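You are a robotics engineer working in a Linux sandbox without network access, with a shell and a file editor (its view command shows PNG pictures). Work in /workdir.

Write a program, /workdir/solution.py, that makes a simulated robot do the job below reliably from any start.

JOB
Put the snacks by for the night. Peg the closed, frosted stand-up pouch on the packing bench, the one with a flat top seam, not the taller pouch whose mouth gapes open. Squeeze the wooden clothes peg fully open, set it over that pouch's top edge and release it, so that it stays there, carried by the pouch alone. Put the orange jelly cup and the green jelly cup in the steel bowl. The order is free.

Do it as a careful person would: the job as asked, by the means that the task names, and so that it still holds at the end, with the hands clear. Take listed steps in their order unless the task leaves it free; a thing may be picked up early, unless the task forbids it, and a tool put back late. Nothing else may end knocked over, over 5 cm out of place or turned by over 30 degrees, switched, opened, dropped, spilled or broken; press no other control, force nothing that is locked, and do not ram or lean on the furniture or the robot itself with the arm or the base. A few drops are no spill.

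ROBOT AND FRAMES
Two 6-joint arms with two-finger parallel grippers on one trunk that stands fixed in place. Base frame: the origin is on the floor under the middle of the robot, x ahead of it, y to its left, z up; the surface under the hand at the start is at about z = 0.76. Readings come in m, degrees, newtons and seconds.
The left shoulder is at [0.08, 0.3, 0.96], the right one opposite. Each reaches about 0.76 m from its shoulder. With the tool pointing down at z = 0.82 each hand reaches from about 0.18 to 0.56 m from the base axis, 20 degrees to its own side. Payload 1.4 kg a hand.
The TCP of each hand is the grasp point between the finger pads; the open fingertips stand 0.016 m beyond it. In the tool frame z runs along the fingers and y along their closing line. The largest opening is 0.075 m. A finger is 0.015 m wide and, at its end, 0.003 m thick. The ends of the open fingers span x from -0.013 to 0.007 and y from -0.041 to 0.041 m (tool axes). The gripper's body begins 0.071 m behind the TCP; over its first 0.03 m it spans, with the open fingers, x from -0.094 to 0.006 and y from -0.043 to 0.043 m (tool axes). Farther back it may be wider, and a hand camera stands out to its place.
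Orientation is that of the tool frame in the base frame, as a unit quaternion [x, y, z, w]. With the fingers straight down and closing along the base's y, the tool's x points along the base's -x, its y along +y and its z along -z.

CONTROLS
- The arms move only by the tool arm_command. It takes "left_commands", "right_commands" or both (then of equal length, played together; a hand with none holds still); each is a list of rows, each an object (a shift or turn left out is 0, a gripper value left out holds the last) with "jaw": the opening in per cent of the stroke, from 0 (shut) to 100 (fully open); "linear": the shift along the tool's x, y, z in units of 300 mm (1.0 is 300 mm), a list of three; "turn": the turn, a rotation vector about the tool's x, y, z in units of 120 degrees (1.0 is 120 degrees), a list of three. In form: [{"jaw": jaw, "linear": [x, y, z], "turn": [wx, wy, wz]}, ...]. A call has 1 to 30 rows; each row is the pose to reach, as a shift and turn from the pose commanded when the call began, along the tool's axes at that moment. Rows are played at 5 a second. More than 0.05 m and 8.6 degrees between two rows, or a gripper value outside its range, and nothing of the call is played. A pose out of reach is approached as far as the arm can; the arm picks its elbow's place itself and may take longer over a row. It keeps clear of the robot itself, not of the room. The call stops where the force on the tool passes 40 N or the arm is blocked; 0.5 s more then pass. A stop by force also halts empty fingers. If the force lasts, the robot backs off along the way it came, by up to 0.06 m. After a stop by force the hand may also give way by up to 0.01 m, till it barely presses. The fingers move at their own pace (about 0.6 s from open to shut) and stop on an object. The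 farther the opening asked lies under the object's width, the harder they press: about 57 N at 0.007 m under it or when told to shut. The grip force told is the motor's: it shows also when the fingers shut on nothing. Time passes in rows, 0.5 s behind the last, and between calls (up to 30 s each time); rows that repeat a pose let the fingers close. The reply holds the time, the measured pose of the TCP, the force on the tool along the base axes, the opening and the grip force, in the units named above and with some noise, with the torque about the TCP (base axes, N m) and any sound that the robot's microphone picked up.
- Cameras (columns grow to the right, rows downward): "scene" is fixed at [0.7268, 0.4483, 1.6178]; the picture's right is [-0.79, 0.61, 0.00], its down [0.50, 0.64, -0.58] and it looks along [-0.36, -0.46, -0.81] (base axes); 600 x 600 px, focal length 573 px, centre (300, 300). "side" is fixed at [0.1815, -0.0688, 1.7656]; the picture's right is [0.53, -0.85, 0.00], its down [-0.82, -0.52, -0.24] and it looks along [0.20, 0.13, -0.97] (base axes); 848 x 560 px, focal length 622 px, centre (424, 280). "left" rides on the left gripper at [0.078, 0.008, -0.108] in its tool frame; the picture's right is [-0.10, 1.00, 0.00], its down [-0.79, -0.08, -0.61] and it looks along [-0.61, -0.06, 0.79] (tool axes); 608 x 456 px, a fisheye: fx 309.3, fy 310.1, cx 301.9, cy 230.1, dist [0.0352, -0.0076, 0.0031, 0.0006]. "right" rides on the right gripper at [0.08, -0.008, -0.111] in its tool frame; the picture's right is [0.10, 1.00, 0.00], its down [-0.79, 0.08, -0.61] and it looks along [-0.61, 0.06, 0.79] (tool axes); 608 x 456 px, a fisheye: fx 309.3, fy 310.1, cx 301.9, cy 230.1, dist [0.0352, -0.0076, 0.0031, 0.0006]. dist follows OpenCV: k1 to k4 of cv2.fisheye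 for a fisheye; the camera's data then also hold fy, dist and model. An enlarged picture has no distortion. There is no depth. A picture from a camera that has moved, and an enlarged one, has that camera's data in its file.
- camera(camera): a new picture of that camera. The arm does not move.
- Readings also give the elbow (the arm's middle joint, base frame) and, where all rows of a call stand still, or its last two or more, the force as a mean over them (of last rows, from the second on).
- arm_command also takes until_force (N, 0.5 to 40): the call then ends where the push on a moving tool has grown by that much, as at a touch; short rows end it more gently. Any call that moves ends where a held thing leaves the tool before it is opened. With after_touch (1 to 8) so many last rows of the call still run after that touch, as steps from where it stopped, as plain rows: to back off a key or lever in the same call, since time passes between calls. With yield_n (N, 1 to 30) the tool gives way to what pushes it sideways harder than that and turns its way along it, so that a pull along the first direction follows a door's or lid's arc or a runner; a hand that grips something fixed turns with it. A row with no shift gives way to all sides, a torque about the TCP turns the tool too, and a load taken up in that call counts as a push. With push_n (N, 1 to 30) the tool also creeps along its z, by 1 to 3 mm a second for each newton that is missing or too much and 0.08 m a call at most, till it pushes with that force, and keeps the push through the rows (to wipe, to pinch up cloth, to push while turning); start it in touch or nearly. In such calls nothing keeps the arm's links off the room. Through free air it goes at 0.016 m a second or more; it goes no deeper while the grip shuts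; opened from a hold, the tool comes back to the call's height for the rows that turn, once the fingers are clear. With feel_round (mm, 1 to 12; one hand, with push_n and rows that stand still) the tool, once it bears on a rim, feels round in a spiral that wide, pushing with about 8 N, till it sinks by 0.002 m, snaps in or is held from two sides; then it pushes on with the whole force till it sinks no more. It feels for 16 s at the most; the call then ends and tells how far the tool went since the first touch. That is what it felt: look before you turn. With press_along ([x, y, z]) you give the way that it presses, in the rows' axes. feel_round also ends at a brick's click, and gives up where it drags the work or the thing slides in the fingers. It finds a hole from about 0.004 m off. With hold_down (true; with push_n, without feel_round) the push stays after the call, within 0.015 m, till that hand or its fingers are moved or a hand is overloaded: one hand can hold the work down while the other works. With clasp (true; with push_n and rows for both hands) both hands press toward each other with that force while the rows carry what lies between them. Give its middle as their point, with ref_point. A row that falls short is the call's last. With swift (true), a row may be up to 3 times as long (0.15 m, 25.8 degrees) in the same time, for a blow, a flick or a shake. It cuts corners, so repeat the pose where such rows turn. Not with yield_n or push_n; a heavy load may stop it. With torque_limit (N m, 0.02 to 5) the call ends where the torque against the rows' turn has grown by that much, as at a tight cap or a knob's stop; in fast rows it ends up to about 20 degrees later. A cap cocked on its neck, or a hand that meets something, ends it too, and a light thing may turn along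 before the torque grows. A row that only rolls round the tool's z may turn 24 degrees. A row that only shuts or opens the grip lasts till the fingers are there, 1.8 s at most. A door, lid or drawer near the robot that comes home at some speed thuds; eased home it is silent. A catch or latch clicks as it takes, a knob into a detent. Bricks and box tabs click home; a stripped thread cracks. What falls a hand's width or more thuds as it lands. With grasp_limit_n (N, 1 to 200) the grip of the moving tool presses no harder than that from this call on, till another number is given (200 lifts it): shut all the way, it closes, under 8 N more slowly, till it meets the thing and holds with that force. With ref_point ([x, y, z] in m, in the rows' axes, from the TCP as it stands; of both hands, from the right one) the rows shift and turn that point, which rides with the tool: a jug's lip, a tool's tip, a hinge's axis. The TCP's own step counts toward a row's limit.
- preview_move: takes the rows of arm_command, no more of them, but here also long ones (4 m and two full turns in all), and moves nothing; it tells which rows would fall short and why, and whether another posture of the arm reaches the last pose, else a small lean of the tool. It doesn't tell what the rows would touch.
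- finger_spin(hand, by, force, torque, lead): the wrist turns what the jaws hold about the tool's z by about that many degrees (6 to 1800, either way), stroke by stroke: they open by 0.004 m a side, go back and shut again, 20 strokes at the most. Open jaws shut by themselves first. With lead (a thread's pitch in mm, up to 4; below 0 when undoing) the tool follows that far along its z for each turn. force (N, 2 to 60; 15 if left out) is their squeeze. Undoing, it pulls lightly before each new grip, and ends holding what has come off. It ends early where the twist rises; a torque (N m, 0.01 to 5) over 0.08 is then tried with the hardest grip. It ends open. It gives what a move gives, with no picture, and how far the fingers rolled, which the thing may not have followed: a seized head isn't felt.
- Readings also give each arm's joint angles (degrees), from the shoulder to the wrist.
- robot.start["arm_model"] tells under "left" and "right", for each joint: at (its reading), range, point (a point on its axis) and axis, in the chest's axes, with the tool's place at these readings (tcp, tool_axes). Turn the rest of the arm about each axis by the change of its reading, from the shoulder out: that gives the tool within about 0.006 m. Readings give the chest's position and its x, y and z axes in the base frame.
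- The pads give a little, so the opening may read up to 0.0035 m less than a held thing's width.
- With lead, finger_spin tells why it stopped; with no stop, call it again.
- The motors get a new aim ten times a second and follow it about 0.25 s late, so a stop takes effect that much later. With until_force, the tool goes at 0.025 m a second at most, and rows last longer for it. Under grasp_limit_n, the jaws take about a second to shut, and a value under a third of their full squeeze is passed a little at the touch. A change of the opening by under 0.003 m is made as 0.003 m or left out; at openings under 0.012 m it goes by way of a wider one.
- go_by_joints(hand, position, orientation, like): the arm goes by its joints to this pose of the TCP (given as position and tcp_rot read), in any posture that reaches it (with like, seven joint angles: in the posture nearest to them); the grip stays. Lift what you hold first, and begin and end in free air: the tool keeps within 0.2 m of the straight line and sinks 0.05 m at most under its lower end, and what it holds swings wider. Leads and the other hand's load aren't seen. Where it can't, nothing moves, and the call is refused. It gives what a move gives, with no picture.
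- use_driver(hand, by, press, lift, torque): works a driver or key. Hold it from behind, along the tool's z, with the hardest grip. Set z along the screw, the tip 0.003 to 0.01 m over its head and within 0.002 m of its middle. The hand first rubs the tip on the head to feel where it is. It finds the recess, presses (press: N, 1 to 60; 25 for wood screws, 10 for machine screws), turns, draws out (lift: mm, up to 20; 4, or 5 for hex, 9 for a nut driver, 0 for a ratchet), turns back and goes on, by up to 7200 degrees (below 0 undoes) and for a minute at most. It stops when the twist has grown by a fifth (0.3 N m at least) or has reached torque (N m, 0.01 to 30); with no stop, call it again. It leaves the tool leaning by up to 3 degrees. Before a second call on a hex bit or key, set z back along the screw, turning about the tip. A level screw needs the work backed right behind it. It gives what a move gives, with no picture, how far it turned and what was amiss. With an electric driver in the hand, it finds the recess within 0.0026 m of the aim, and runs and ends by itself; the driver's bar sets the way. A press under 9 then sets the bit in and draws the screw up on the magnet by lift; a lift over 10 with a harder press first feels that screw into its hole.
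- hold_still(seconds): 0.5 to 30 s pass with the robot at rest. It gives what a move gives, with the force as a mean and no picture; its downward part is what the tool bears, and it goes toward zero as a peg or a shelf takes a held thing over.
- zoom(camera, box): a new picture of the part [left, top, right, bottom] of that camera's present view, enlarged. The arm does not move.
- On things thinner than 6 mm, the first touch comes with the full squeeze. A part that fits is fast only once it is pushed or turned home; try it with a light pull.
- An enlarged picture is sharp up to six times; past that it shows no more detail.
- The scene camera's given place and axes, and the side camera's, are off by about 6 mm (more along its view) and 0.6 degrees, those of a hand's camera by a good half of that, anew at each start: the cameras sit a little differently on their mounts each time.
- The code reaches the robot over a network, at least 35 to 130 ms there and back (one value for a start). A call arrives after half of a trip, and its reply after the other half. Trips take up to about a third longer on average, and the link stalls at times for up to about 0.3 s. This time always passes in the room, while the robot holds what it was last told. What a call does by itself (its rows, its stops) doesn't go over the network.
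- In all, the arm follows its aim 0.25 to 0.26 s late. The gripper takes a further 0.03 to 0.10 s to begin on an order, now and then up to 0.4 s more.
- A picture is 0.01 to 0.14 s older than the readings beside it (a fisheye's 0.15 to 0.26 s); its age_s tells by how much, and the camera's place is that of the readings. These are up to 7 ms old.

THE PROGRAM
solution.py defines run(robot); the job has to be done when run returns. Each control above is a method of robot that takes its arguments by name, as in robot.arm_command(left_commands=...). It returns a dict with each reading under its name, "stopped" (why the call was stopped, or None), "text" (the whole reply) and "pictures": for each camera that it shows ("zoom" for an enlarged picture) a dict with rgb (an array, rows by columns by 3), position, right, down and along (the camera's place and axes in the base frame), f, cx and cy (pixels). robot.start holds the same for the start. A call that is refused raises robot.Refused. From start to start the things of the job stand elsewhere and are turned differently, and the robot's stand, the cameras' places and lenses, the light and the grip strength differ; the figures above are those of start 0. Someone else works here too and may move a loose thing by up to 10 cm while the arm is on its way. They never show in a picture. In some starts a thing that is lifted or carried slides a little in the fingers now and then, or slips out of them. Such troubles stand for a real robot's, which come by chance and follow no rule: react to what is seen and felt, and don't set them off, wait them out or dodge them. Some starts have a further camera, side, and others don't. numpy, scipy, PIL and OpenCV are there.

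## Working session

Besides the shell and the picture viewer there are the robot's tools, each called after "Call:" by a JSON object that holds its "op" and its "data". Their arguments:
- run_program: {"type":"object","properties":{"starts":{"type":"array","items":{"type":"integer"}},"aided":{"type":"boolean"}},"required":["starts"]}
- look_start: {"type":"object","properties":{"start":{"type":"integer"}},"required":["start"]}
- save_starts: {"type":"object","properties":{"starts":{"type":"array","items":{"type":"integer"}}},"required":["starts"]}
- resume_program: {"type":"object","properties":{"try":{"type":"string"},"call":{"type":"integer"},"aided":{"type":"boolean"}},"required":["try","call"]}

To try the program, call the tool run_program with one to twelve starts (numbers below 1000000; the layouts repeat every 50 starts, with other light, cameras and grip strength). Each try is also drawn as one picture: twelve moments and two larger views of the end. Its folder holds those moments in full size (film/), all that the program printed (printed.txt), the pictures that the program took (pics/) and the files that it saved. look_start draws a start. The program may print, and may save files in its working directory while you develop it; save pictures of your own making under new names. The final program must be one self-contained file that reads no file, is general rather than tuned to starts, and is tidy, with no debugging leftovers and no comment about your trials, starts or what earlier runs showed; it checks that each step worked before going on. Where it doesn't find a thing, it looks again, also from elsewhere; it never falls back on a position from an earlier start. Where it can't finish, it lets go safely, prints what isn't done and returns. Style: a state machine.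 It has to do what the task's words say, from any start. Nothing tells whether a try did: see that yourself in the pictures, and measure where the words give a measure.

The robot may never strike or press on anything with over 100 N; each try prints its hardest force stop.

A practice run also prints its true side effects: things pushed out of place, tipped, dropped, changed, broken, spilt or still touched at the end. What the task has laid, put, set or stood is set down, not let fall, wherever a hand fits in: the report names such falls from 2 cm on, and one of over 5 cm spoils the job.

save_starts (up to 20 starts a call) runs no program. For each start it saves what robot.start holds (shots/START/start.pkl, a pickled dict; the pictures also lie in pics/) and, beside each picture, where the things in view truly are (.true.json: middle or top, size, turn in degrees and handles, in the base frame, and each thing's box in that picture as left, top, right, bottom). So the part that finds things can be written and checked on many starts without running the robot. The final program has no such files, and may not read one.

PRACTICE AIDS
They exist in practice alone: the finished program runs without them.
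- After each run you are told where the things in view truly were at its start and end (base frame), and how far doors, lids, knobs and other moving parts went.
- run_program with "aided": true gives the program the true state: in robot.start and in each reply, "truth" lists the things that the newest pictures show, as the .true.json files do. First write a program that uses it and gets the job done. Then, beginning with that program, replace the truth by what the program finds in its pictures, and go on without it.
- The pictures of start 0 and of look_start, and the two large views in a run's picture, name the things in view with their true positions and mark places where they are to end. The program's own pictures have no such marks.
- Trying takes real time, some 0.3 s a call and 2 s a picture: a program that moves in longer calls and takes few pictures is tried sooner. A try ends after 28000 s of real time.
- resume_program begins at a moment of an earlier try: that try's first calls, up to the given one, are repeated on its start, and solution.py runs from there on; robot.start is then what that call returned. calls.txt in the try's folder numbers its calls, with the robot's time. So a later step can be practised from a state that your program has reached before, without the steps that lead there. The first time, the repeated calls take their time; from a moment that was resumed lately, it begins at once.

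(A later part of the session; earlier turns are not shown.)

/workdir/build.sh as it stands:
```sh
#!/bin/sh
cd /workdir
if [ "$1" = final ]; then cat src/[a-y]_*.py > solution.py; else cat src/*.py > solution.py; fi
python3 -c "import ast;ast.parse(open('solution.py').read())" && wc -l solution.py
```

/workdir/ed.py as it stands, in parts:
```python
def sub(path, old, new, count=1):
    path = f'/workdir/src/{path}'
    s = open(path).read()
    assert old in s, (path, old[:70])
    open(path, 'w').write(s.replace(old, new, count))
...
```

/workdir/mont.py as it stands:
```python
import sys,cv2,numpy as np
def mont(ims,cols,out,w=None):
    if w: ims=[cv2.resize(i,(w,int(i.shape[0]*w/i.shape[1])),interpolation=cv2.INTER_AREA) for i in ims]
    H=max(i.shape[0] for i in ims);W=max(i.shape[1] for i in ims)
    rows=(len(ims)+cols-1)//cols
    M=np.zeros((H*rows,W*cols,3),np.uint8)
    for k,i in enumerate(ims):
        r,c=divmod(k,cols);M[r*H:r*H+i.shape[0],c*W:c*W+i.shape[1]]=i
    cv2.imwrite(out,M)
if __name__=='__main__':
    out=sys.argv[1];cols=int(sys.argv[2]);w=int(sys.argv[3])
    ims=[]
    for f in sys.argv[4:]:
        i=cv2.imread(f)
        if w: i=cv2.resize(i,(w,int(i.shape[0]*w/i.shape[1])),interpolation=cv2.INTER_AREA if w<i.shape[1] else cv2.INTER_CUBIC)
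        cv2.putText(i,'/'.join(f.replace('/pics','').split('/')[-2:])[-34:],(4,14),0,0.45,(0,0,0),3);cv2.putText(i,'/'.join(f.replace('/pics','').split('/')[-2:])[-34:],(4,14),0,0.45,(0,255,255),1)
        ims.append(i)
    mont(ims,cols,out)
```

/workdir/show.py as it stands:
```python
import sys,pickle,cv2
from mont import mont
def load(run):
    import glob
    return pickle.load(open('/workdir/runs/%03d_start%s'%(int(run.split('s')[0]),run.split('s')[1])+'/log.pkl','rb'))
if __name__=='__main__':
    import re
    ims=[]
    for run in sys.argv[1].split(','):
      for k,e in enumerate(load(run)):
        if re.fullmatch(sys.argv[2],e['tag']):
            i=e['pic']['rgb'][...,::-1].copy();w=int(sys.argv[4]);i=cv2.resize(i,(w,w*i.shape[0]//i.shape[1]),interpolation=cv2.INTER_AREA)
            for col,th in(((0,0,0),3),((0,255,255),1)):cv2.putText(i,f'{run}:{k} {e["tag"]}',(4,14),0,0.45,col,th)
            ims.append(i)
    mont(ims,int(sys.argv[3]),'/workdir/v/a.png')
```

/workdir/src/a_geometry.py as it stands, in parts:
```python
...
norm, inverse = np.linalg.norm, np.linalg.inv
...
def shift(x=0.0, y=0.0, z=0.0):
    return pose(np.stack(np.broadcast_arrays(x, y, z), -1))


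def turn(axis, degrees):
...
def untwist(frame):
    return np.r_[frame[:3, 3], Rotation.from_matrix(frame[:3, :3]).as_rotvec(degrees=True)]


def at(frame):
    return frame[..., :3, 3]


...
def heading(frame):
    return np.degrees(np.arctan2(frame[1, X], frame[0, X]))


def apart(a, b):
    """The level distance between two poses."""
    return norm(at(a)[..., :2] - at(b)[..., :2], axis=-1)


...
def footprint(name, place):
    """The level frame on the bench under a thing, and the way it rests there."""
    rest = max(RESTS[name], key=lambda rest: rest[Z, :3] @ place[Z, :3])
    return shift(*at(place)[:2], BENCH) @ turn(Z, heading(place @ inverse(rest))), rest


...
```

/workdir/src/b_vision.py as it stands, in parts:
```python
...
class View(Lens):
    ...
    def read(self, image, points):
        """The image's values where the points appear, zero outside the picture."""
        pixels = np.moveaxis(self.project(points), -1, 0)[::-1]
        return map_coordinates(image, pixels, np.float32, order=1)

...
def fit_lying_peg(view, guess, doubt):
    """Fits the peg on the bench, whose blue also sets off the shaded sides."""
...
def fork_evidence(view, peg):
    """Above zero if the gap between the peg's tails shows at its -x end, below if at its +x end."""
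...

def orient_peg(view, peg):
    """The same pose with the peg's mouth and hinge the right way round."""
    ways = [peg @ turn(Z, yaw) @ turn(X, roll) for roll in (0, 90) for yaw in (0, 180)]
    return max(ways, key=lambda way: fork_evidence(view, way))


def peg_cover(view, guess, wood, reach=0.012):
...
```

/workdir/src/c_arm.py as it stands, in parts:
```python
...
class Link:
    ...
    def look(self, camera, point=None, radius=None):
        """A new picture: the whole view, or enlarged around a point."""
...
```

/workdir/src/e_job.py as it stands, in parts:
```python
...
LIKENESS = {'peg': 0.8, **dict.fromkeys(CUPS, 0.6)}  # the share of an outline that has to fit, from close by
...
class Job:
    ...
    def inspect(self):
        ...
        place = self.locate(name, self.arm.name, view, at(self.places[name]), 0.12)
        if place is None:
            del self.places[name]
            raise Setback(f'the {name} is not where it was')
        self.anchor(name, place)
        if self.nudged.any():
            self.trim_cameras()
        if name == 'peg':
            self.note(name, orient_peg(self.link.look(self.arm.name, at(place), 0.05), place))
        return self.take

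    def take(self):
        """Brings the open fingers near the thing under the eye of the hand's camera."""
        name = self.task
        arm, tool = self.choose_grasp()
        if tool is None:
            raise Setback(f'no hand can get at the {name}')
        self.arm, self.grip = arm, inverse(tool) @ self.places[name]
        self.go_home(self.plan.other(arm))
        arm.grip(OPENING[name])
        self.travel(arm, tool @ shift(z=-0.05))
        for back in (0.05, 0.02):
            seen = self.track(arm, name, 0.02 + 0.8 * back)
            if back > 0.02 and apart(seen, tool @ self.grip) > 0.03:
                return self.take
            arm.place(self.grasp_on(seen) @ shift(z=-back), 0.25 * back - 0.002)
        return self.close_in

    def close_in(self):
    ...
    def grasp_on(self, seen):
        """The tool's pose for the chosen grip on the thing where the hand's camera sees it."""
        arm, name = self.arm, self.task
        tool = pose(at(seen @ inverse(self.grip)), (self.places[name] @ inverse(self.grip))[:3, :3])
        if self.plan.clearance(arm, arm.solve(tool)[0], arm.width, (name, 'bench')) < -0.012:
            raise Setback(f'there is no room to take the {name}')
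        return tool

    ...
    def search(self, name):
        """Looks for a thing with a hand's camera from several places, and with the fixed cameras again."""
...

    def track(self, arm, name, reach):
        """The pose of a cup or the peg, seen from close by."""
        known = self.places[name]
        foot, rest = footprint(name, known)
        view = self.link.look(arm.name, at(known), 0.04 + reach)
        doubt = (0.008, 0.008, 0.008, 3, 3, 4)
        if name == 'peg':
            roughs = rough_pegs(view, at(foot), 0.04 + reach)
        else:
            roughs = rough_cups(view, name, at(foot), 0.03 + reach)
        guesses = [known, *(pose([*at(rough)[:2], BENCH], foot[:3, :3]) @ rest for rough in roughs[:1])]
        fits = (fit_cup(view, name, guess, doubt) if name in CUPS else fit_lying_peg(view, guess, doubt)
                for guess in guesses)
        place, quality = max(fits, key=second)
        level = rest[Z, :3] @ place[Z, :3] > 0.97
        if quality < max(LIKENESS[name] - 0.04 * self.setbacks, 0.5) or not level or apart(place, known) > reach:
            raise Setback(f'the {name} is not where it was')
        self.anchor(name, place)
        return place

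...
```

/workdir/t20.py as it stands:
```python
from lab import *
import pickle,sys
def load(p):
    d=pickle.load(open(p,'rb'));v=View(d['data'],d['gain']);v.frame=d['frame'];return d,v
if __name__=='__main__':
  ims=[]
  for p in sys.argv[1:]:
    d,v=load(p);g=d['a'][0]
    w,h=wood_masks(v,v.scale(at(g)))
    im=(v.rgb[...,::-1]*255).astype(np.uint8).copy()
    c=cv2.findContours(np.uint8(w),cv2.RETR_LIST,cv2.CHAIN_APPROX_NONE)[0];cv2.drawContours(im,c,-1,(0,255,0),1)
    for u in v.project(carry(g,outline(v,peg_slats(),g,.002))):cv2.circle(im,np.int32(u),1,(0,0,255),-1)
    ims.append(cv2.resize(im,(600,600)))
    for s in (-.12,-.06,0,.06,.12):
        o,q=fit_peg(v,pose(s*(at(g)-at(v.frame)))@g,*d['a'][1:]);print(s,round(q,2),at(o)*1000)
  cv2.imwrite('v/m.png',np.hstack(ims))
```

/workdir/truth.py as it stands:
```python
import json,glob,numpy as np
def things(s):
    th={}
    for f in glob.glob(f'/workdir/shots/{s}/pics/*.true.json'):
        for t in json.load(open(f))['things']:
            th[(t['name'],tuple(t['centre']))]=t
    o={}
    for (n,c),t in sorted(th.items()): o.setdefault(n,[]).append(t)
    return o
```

```bash
cd /workdir && cat lab.py && cat > t67.py <<'EOF'
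from t20 import *
import glob,re,os
items=[]
for log in sorted(glob.glob('runs/*/log.txt')):
    if int(log[5:8])<70: continue
    L=open(log).read().split('\n');d=os.path.dirname(log)
    last=None
    for i,l in enumerate(L):
        m=re.search(r'#(\d+) (left|right) peg q=',l)
        if m: last=int(m.group(1))
        if l.startswith('  fork') and not L[i-1].startswith('  fork') and last:
            p=f'{d}/fit{last:03d}.pkl'
            if os.path.exists(p):
                D=pickle.load(open(p,'rb'))
                if D['truth'] and 'yaw' in D['truth'][0] and D['f']=='fit_lying_peg' and norm(at(D['out'][0])[:2]-D['truth'][0]['centre'][:2])<0.05:
                    items.append((p,[float(x.split()[1]) for x in L[i:i+4] if x.startswith('  fork')]))
print(len(items));pickle.dump(items,open('orient.pkl','wb'))
bad=0
for p,f in items:
    D=pickle.load(open(p,'rb'));P=D['out'][0];t=D['truth'][0]
    if len(f)<4: continue
    ways=[P@turn(Z,y)@turn(X,r) for r in (0,90) for y in (0,180)]
    w=ways[int(np.argmax(f))]
    side=abs(w[Z,Y])>.7; yaw=abs((heading(w)-t['yaw']+180)%360-180)
    ts=45<t['tilt']<135
    if side!=ts or yaw>90: bad+=1;print(p,'q',round(D['out'][1],2),f,'side',side,ts,'yaw',round(yaw))
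print(bad)
EOF
python3 t67.py
```

```text
import pickle,time,sys,json,glob,os
for f in sorted(glob.glob('/workdir/src/[a-y]_*.py')): exec(compile(open(f).read(),f,'exec'))
from truth import things
from show import load
from mont import mont
np.set_printoptions(precision=1,suppress=True,linewidth=200)
def start(s): return pickle.load(open(f'/workdir/shots/{s}/start.pkl','rb'))
def bgr(v): return np.ascontiguousarray((v.rgb[...,::-1]*255).astype(np.uint8))
def dots(im,v,P,col=(0,0,255),r=1):
    for u in v.project(P): cv2.circle(im,np.int32(np.round(u*8)),r*8,col,-1,cv2.LINE_AA,3)
    return im
def label(im,t,y=14):
    for col,th in(((0,0,0),3),((0,255,255),1)):cv2.putText(im,t,(4,y),0,0.5,col,th)
    return im
def crop(im,v,p,rad,size=300):
    u=v.project(p);r=rad*v.scale(p);return cv2.warpAffine(im,np.array([[size/2/r,0,size/2-u[0]*size/2/r],[0,size/2/r,size/2-u[1]*size/2/r]]),(size,size),flags=cv2.INTER_AREA)
240
runs/071_start6/fit096.pkl q 0.66 [0.208, -0.208, 1.012, -1.012] side True False yaw 2
runs/071_start6/fit103.pkl q 0.63 [0.23, -0.23, 1.039, -1.039] side True False yaw 1
runs/071_start6/fit110.pkl q 0.6 [0.212, -0.212, 1.078, -1.078] side True False yaw 2
runs/071_start6/fit117.pkl q 0.66 [0.222, -0.222, 1.177, -1.177] side True False yaw 5
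runs/071_start6/fit124.pkl q 0.64 [0.22, -0.22, 1.126, -1.126] side True False yaw 2
runs/071_start6/fit131.pkl q 0.61 [0.246, -0.246, 1.134, -1.134] side True False yaw 1
runs/071_start6/fit138.pkl q 0.64 [0.225, -0.225, 1.116, -1.116] side True False yaw 1
runs/071_start6/fit145.pkl q 0.64 [0.232, -0.232, 1.17, -1.17] side True False yaw 3
runs/071_start6/fit152.pkl q 0.66 [0.219, -0.219, 1.183, -1.183] side True False yaw 4
runs/071_start6/fit168.pkl q 0.66 [0.245, -0.245, 1.129, -1.129] side True False yaw 0
runs/071_start6/fit175.pkl q 0.66 [0.243, -0.243, 1.118, -1.118] side True False yaw 0
runs/071_start6/fit182.pkl q 0.66 [0.224, -0.224, 1.115, -1.115] side True False yaw 0
runs/075_start15/fit171.pkl q 0.89 [0.07, -0.07, -0.392, 0.392] side True False yaw 1
runs/075_start15/fit178.pkl q 0.88 [0.016, -0.016, -0.413, 0.413] side True False yaw 0
runs/075_start15/fit185.pkl q 0.88 [0.016, -0.016, -0.4, 0.4] side True False yaw 1
runs/075_start15/fit192.pkl q 0.88 [-0.036, 0.036, -0.416, 0.416] side True False yaw 1
runs/075_start15/fit199.pkl q 0.89 [-0.027, 0.027, -0.422, 0.422] side True False yaw 1
runs/075_start15/fit206.pkl q 0.89 [0.0, -0.0, -0.428, 0.428] side True False yaw 1
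runs/075_start15/fit213.pkl q 0.88 [-0.056, 0.056, -0.453, 0.453] side True False yaw 0
runs/075_start15/fit220.pkl q 0.88 [-0.084, 0.084, -0.471, 0.471] side True False yaw 0
runs/075_start15/fit227.pkl q 0.89 [-0.053, 0.053, -0.473, 0.473] side True False yaw 1
runs/075_start15/fit234.pkl q 0.89 [-0.083, 0.083, -0.475, 0.475] side True False yaw 1
runs/075_start15/fit241.pkl q 0.88 [-0.08, 0.08, -0.472, 0.472] side True False yaw 0
runs/075_start15/fit248.pkl q 0.88 [-0.089, 0.089, -0.48, 0.48] side True False yaw 0
runs/075_start15/fit255.pkl q 0.88 [-0.095, 0.095, -0.506, 0.506] side True False yaw 0
runs/079_start14/fit131.pkl q 0.72 [-0.537, 0.537, -0.247, 0.247] side False False yaw 178
runs/079_start14/fit171.pkl q 0.73 [-0.575, 0.575, -0.386, 0.386] side False False yaw 179
runs/079_start14/fit182.pkl q 0.75 [0.127, -0.127, -0.144, 0.144] side True False yaw 175
runs/100_start207/fit063.pkl q 0.93 [-0.215, 0.215, 0.116, -0.116] side False True yaw 180
runs/105_start207/fit052.pkl q 0.78 [-1.04, 1.04, 1.084, -1.084] side True False yaw 178
runs/106_start211/fit092.pkl q 0.93 [-0.004, 0.004, -0.076, 0.076] side True True yaw 177
runs/107_start220/fit066.pkl q 0.68 [-0.435, 0.435, 0.497, -0.497] side True False yaw 178
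runs/107_start220/fit075.pkl q 0.69 [-0.301, 0.301, 0.661, -0.661] side True False yaw 173
33
```

```bash
cd /workdir && cat > t68.py <<'EOF'
from t20 import *
from multiprocessing import Pool
items=pickle.load(open('orient.pkl','rb'))
def job(it):
    p,f=it
    d,v=load(p);t=d['truth'][0];g,doubt=d['a']
    P,q0=fit_lying_peg(v,g,doubt)
    out=[]
    for r in (0,90):
        for y in (0,180):
            w=P@turn(Z,y)@turn(X,r)
            w2,q=fit_lying_peg(v,w,(0.004,0.004,0.008,3,3,3))
            side=abs(w2[Z,Y])>.7; yaw=abs((heading(w2)-t['yaw']+180)%360-180)
            out.append((q,float(fork_evidence(v,w)),float(fork_evidence(v,w2)),side==(45<t['tilt']<135) and yaw<90))
    return p,q0,out
if __name__=='__main__':
    # thin out repeated ones
    seen={};sel=[]
    for it in items:
        k=it[0].rsplit('/',1)[0];seen[k]=seen.get(k,0)+1
        if seen[k]<=4 or '07' not in k[5:7]: sel.append(it)
    print(len(sel))
    with Pool(2) as P: R=P.map(job,sel)
    pickle.dump(R,open('orient2.pkl','wb'))
EOF
time python3 t68.py && cat > t69.py <<'EOF'
import pickle,numpy as np
R=pickle.load(open('orient2.pkl','rb'))
A=np.array([r[2] for r in R],float)
for name,s in dict(old=A[...,1],refit=A[...,2],q=A[...,0],**{f'q+{k}f':A[...,0]+k*A[...,2] for k in (0.1,0.2,0.3,0.5,1)}).items():
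    k=s.argmax(1);ok=A[np.arange(len(A)),k,3]
    print(name,int((1-ok).sum()),[R[i][0][5:] for i in np.flatnonzero(ok==0)][:12])
for r,a in zip(R,A):
    if a[(a[:,0]+.3*a[:,2]).argmax(),3]==0 or a[a[:,1].argmax(),3]==0: print(r[0],round(r[1],2),np.round(a.T,2).tolist())
EOF
python3 t69.py
```

```text
205
old 8 ['071_start6/fit096.pkl', '075_start15/fit171.pkl', '075_start15/fit178.pkl', '079_start14/fit131.pkl', '079_start14/fit171.pkl', '100_start207/fit063.pkl', '107_start220/fit066.pkl', '107_start220/fit075.pkl']
refit 7 ['071_start6/fit096.pkl', '075_start15/fit171.pkl', '075_start15/fit178.pkl', '079_start14/fit131.pkl', '079_start14/fit171.pkl', '100_start207/fit063.pkl', '107_start220/fit075.pkl']
q 11 ['075_start8/fit069.pkl', '086_start14/fit135.pkl', '086_start14/fit160.pkl', '086_start14/fit171.pkl', '086_start14/fit183.pkl', '095_start69/fit088.pkl', '098_start22/fit084.pkl', '098_start22/fit101.pkl', '100_start208/fit012.pkl', '105_start408/fit051.pkl', '107_start217/fit106.pkl']
q+0.1f 4 ['071_start6/fit096.pkl', '079_start14/fit131.pkl', '098_start22/fit101.pkl', '107_start217/fit106.pkl']
q+0.2f 7 ['071_start6/fit096.pkl', '075_start15/fit171.pkl', '075_start15/fit178.pkl', '079_start14/fit131.pkl', '079_start14/fit171.pkl', '107_start217/fit106.pkl', '107_start220/fit075.pkl']
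q+0.3f 6 ['071_start6/fit096.pkl', '075_start15/fit171.pkl', '075_start15/fit178.pkl', '079_start14/fit131.pkl', '079_start14/fit171.pkl', '107_start220/fit075.pkl']
q+0.5f 6 ['071_start6/fit096.pkl', '075_start15/fit171.pkl', '075_start15/fit178.pkl', '079_start14/fit131.pkl', '079_start14/fit171.pkl', '107_start220/fit075.pkl']
q+1f 6 ['071_start6/fit096.pkl', '075_start15/fit171.pkl', '075_start15/fit178.pkl', '079_start14/fit131.pkl', '079_start14/fit171.pkl', '107_start220/fit075.pkl']
runs/071_start6/fit096.pkl 0.66 [[0.65, 0.63, 0.6, 0.63], [0.21, -0.21, 0.99, -0.99], [0.2, -0.19, 0.98, -0.9], [1.0, 0.0, 0.0, 0.0]]
runs/075_start15/fit171.pkl 0.89 [[0.89, 0.94, 0.89, 0.89], [0.05, -0.05, -0.39, 0.39], [0.05, -0.03, -0.36, 0.41], [0.0, 1.0, 0.0, 0.0]]
runs/075_start15/fit178.pkl 0.88 [[0.88, 0.94, 0.89, 0.88], [0.02, -0.02, -0.41, 0.41], [0.02, -0.0, -0.39, 0.41], [0.0, 1.0, 0.0, 0.0]]
runs/079_start14/fit131.pkl 0.72 [[0.71, 0.62, 0.65, 0.71], [-0.56, 0.56, -0.25, 0.25], [-0.55, 0.56, -0.34, 0.34], [1.0, 0.0, 0.0, 0.0]]
runs/079_start14/fit171.pkl 0.73 [[0.73, 0.59, 0.61, 0.64], [-0.56, 0.56, -0.29, 0.29], [-0.55, 0.56, -0.35, 0.33], [1.0, 0.0, 0.0, 0.0]]
runs/100_start207/fit063.pkl 0.94 [[0.94, 0.9, 1.0, 0.94], [-0.22, 0.22, 0.14, -0.14], [-0.21, 0.22, 0.15, -0.15], [0.0, 0.0, 1.0, 0.0]]
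runs/107_start220/fit066.pkl 0.68 [[0.69, 0.98, 0.65, 0.82], [-0.42, 0.42, 0.5, -0.5], [-0.43, 0.77, 0.51, -0.0], [0.0, 1.0, 0.0, 0.0]]
runs/107_start220/fit075.pkl 0.69 [[0.71, 0.75, 0.67, 0.69], [-0.3, 0.3, 0.58, -0.58], [-0.33, 0.13, 0.63, -0.41], [0.0, 1.0, 0.0, 0.0]]
real	4m25.061s
user	8m33.565s
sys	0m2.971s
```

```bash
cd /workdir && cat > t70.py <<'EOF'
from t20 import *
from multiprocessing import Pool
import re
def job(p):
    d,v=load(p);t=d['truth'][0];g,doubt=d['a']
    P,q0=fit_lying_peg(v,g,doubt)
    out=[]
    for r in (0,90):
        for y in (0,180):
            w=P@turn(Z,y)@turn(X,r)
            w2,q=(P,q0) if r+y==0 else fit_lying_peg(v,w,doubt)
            side=abs(w2[Z,Y])>.7; yaw=abs((heading(w2)-t['yaw']+180)%360-180)
            out.append((q,float(fork_evidence(v,w2)),side==(45<t['tilt']<135) and yaw<90))
    return p,q0,out
if __name__=='__main__':
    sel=[]
    for log in sorted(glob.glob('runs/*/log.txt')):
        if int(log[5:8])<70: continue
        L=open(log).read().split('\n');d=os.path.dirname(log);n=0;arm=False
        for i,l in enumerate(L):
            if "TAKE ['peg']" in l: arm=True
            m=re.search(r'#(\d+) (left|right) peg q=([\d.]+)',l)
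            if m and arm:
                arm=False;p=f'{d}/fit{int(m.group(1)):03d}.pkl'
                if os.path.exists(p) and (float(m.group(3))<0.88 or len(sel)%1==0 and hash(p)%4==0):
                    D=pickle.load(open(p,'rb'))
                    if D['truth'] and 'yaw' in D['truth'][0] and D['f']=='fit_lying_peg' and norm(at(D['out'][0])[:2]-D['truth'][0]['centre'][:2])<0.04:
                        n+=1
                        if n<=4: sel.append(p)
    print(len(sel))
    with Pool(2) as P: R=P.map(job,sel)
    pickle.dump(R,open('orient3.pkl','wb'))
    for p,q,o in R:
        o=np.array(o,float)
        if q<.88 or not o[0,2] or o[:,0].max()>q+.05: print(p[5:],np.round(o.T,2).tolist())
EOF
time python3 t70.py
```

```text
63
071_start6/fit096.pkl [[0.66, 0.64, 0.59, 0.61], [0.21, -0.2, 1.0, -0.91], [1.0, 0.0, 0.0, 0.0]]
071_start6/fit103.pkl [[0.63, 0.54, 0.61, 0.51], [0.22, -0.22, 1.16, -1.04], [1.0, 0.0, 0.0, 0.0]]
071_start6/fit110.pkl [[0.6, 0.46, 0.56, 0.48], [0.21, -0.22, 1.17, -1.11], [1.0, 0.0, 0.0, 0.0]]
075_start15/fit213.pkl [[0.88, 0.94, 0.89, 0.88], [-0.03, 0.04, -0.4, 0.46], [0.0, 1.0, 0.0, 0.0]]
075_start15/fit227.pkl [[0.89, 0.94, 0.9, 0.89], [-0.04, 0.05, -0.42, 0.46], [0.0, 1.0, 0.0, 0.0]]
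075_start15/fit248.pkl [[0.88, 0.94, 0.89, 0.87], [-0.07, 0.07, -0.44, 0.5], [0.0, 1.0, 0.0, 0.0]]
079_start14/fit151.pkl [[0.5, 0.73, 0.62, 0.73], [0.32, -0.02, 0.21, -0.0], [1.0, 0.0, 0.0, 0.0]]
079_start14/fit182.pkl [[0.75, 0.8, 0.76, 0.8], [0.09, -0.11, -0.11, 0.13], [1.0, 0.0, 0.0, 0.0]]
086_start14/fit148.pkl [[0.7, 0.8, 0.9, 0.89], [-0.21, 0.21, 0.63, -0.53], [0.0, 0.0, 1.0, 0.0]]
086_start14/fit171.pkl [[0.66, 0.86, 0.82, 0.91], [-0.24, 0.1, 0.39, -0.45], [0.0, 0.0, 1.0, 0.0]]
086_start14/fit183.pkl [[0.74, 0.92, 0.92, 0.89], [-0.21, 0.23, 0.9, -0.72], [0.0, 0.0, 1.0, 0.0]]
086_start14/fit194.pkl [[0.91, 0.87, 0.95, 0.89], [-0.24, 0.2, 0.9, -0.77], [0.0, 0.0, 1.0, 0.0]]
086_start69/fit088.pkl [[0.92, 0.69, 0.97, 0.96], [2.54, -2.49, 2.09, -2.09], [1.0, 0.0, 0.0, 0.0]]
086_start69/fit126.pkl [[0.94, 0.68, 1.0, 1.0], [1.98, -1.86, 1.18, -1.34], [1.0, 0.0, 0.0, 0.0]]
095_start111/fit093.pkl [[0.91, 0.67, 0.93, 0.97], [1.75, -1.75, 0.02, -0.04], [1.0, 0.0, 0.0, 0.0]]
098_start25/fit085.pkl [[0.87, 0.74, 0.91, 0.91], [1.36, -1.29, -0.01, 0.01], [1.0, 0.0, 0.0, 0.0]]
100_start207/fit064.pkl [[0.51, 0.69, 0.54, 0.78], [0.03, 0.29, -0.75, 0.77], [0.0, 0.0, 0.0, 0.0]]
100_start207/fit076.pkl [[0.61, 0.58, 0.65, 0.64], [0.35, -0.21, -0.26, 0.26], [1.0, 0.0, 0.0, 0.0]]
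100_start207/fit089.pkl [[0.53, 0.86, 0.83, 0.81], [0.27, 0.0, 0.5, -0.39], [0.0, 0.0, 0.0, 0.0]]
105_start207/fit053.pkl [[0.74, 0.66, 0.96, 1.0], [-0.0, 0.01, -0.23, 0.51], [0.0, 0.0, 0.0, 1.0]]
105_start207/fit096.pkl [[0.8, 0.67, 0.9, 0.82], [0.93, -0.67, 0.31, -0.34], [0.0, 0.0, 0.0, 0.0]]
106_start211/fit093.pkl [[0.69, 0.92, 0.89, 0.89], [-0.93, 0.98, -0.0, -0.02], [0.0, 1.0, 0.0, 0.0]]
107_start220/fit067.pkl [[0.56, 0.59, 1.0, 1.0], [0.02, -0.06, 0.32, -0.1], [0.0, 0.0, 0.0, 1.0]]
107_start220/fit076.pkl [[0.41, 0.59, 0.6, 0.97], [0.51, -0.01, 0.97, -0.13], [0.0, 0.0, 0.0, 1.0]]
real	1m3.505s
user	2m1.113s
sys	0m0.949s
```

```bash
cd /workdir && cat ed.py && cat > p1.py <<'EOF'
from ed import *
sub(B,'''def orient_peg(view, peg):
    """The same pose with the peg's mouth and hinge the right way round."""
    ways = [peg @ turn(Z, yaw) @ turn(X, roll) for roll in (0, 90) for yaw in (0, 180)]
    return max(ways, key=lambda way: fork_evidence(view, way))
''','''def orient_peg(view, peg):
    """Fits the peg with its mouth and hinge each way round; returns the likeliest fit."""
    ways = [peg @ turn(Z, yaw) @ turn(X, roll) for roll in (0, 90) for yaw in (0, 180)]
    fits = [fit_lying_peg(view, way, (0.005, 0.005, 0.008, 3, 3, 3)) for way in ways]
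    return max(fits, key=lambda fit: fit[1] + 0.3 * fork_evidence(view, fit[0]))
''')
sub(E,'''orient_peg(self.link.look(self.arm.name, at(place), 0.05), place))''','''orient_peg(self.link.look(self.arm.name, at(place), 0.06), place)[0])''')
sub(E,'''        for back in (0.05, 0.02):
            seen = self.track(arm, name, 0.02 + 0.8 * back)
            if back > 0.02 and apart(seen, tool @ self.grip) > 0.03:
                return self.take
            arm.place(self.grasp_on(seen) @ shift(z=-back), 0.25 * back - 0.002)
        return self.close_in
''','''        seen, meant = self.track(arm, name, 0.06, any_way=name == 'peg'), tool @ self.grip
        if apart(seen, meant) > 0.03 or norm(untwist(inverse(meant) @ seen)[3:]) > 45:
            return self.take
        arm.place(self.grasp_on(seen) @ shift(z=-0.05), 0.01)
        arm.place(self.grasp_on(self.track(arm, name, 0.036)) @ shift(z=-0.02), 0.003)
        return self.close_in
''')
sub(E,'''    def track(self, arm, name, reach):
        """The pose of a cup or the peg, seen from close by."""
''','''    def track(self, arm, name, reach, any_way=False):
        """The pose of a cup or the peg, seen from close by. With any_way, the peg may lie another way round."""
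''')
sub(E,'''        level = rest[Z, :3] @ place[Z, :3] > 0.97
''','''        if any_way and quality < LIKENESS[name]:
            turned = orient_peg(view, place)
            place, quality = turned if turned[1] > LIKENESS[name] else (place, quality)
        level = footprint(name, place)[1][Z, :3] @ place[Z, :3] > 0.97
''')
EOF
python3 p1.py && ./build.sh && cat > t71.py <<'EOF'
from t20 import *
for p in '107_start220/fit067 107_start220/fit076 106_start211/fit093 105_start207/fit053 107_start220/fit066 107_start220/fit075'.split():
    d,v=load(f'runs/{p}.pkl');t=d['truth'][0];t0=time.time()
    P,q=orient_peg(v,fit_lying_peg(v,*d['a'])[0])
    print(p,round(q,2),'side',abs(P[Z,Y])>.7,t['tilt'],round((heading(P)-t['yaw']+180)%360-180),time.time()-t0)
EOF
python3 t71.py
```

```text
def sub(path, old, new, count=1):
    path = f'/workdir/src/{path}'
    s = open(path).read()
    assert old in s, (path, old[:70])
    open(path, 'w').write(s.replace(old, new, count))
def between(path, a, b, new):
    path = f'/workdir/src/{path}'
    s = open(path).read()
    i = s.index(a); j = s.index(b, i + 1)
    open(path, 'w').write(s[:i] + new + s[j:])
A, B, C, D, E, G = 'a_geometry.py', 'b_vision.py', 'c_arm.py', 'd_plan.py', 'e_job.py', 'z_debug.py'
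1852 solution.py
107_start220/fit067 1.0 side False 0 179 1.8537769317626953
107_start220/fit076 0.97 side False 0 -1 1.9649784564971924
106_start211/fit093 0.92 side True 90 -4 1.7608177661895752
105_start207/fit053 1.0 side False 0 1 2.1422929763793945
107_start220/fit066 0.97 side False 0 0 2.1783628463745117
107_start220/fit075 0.67 side True 0 -175 1.8482904434204102
```

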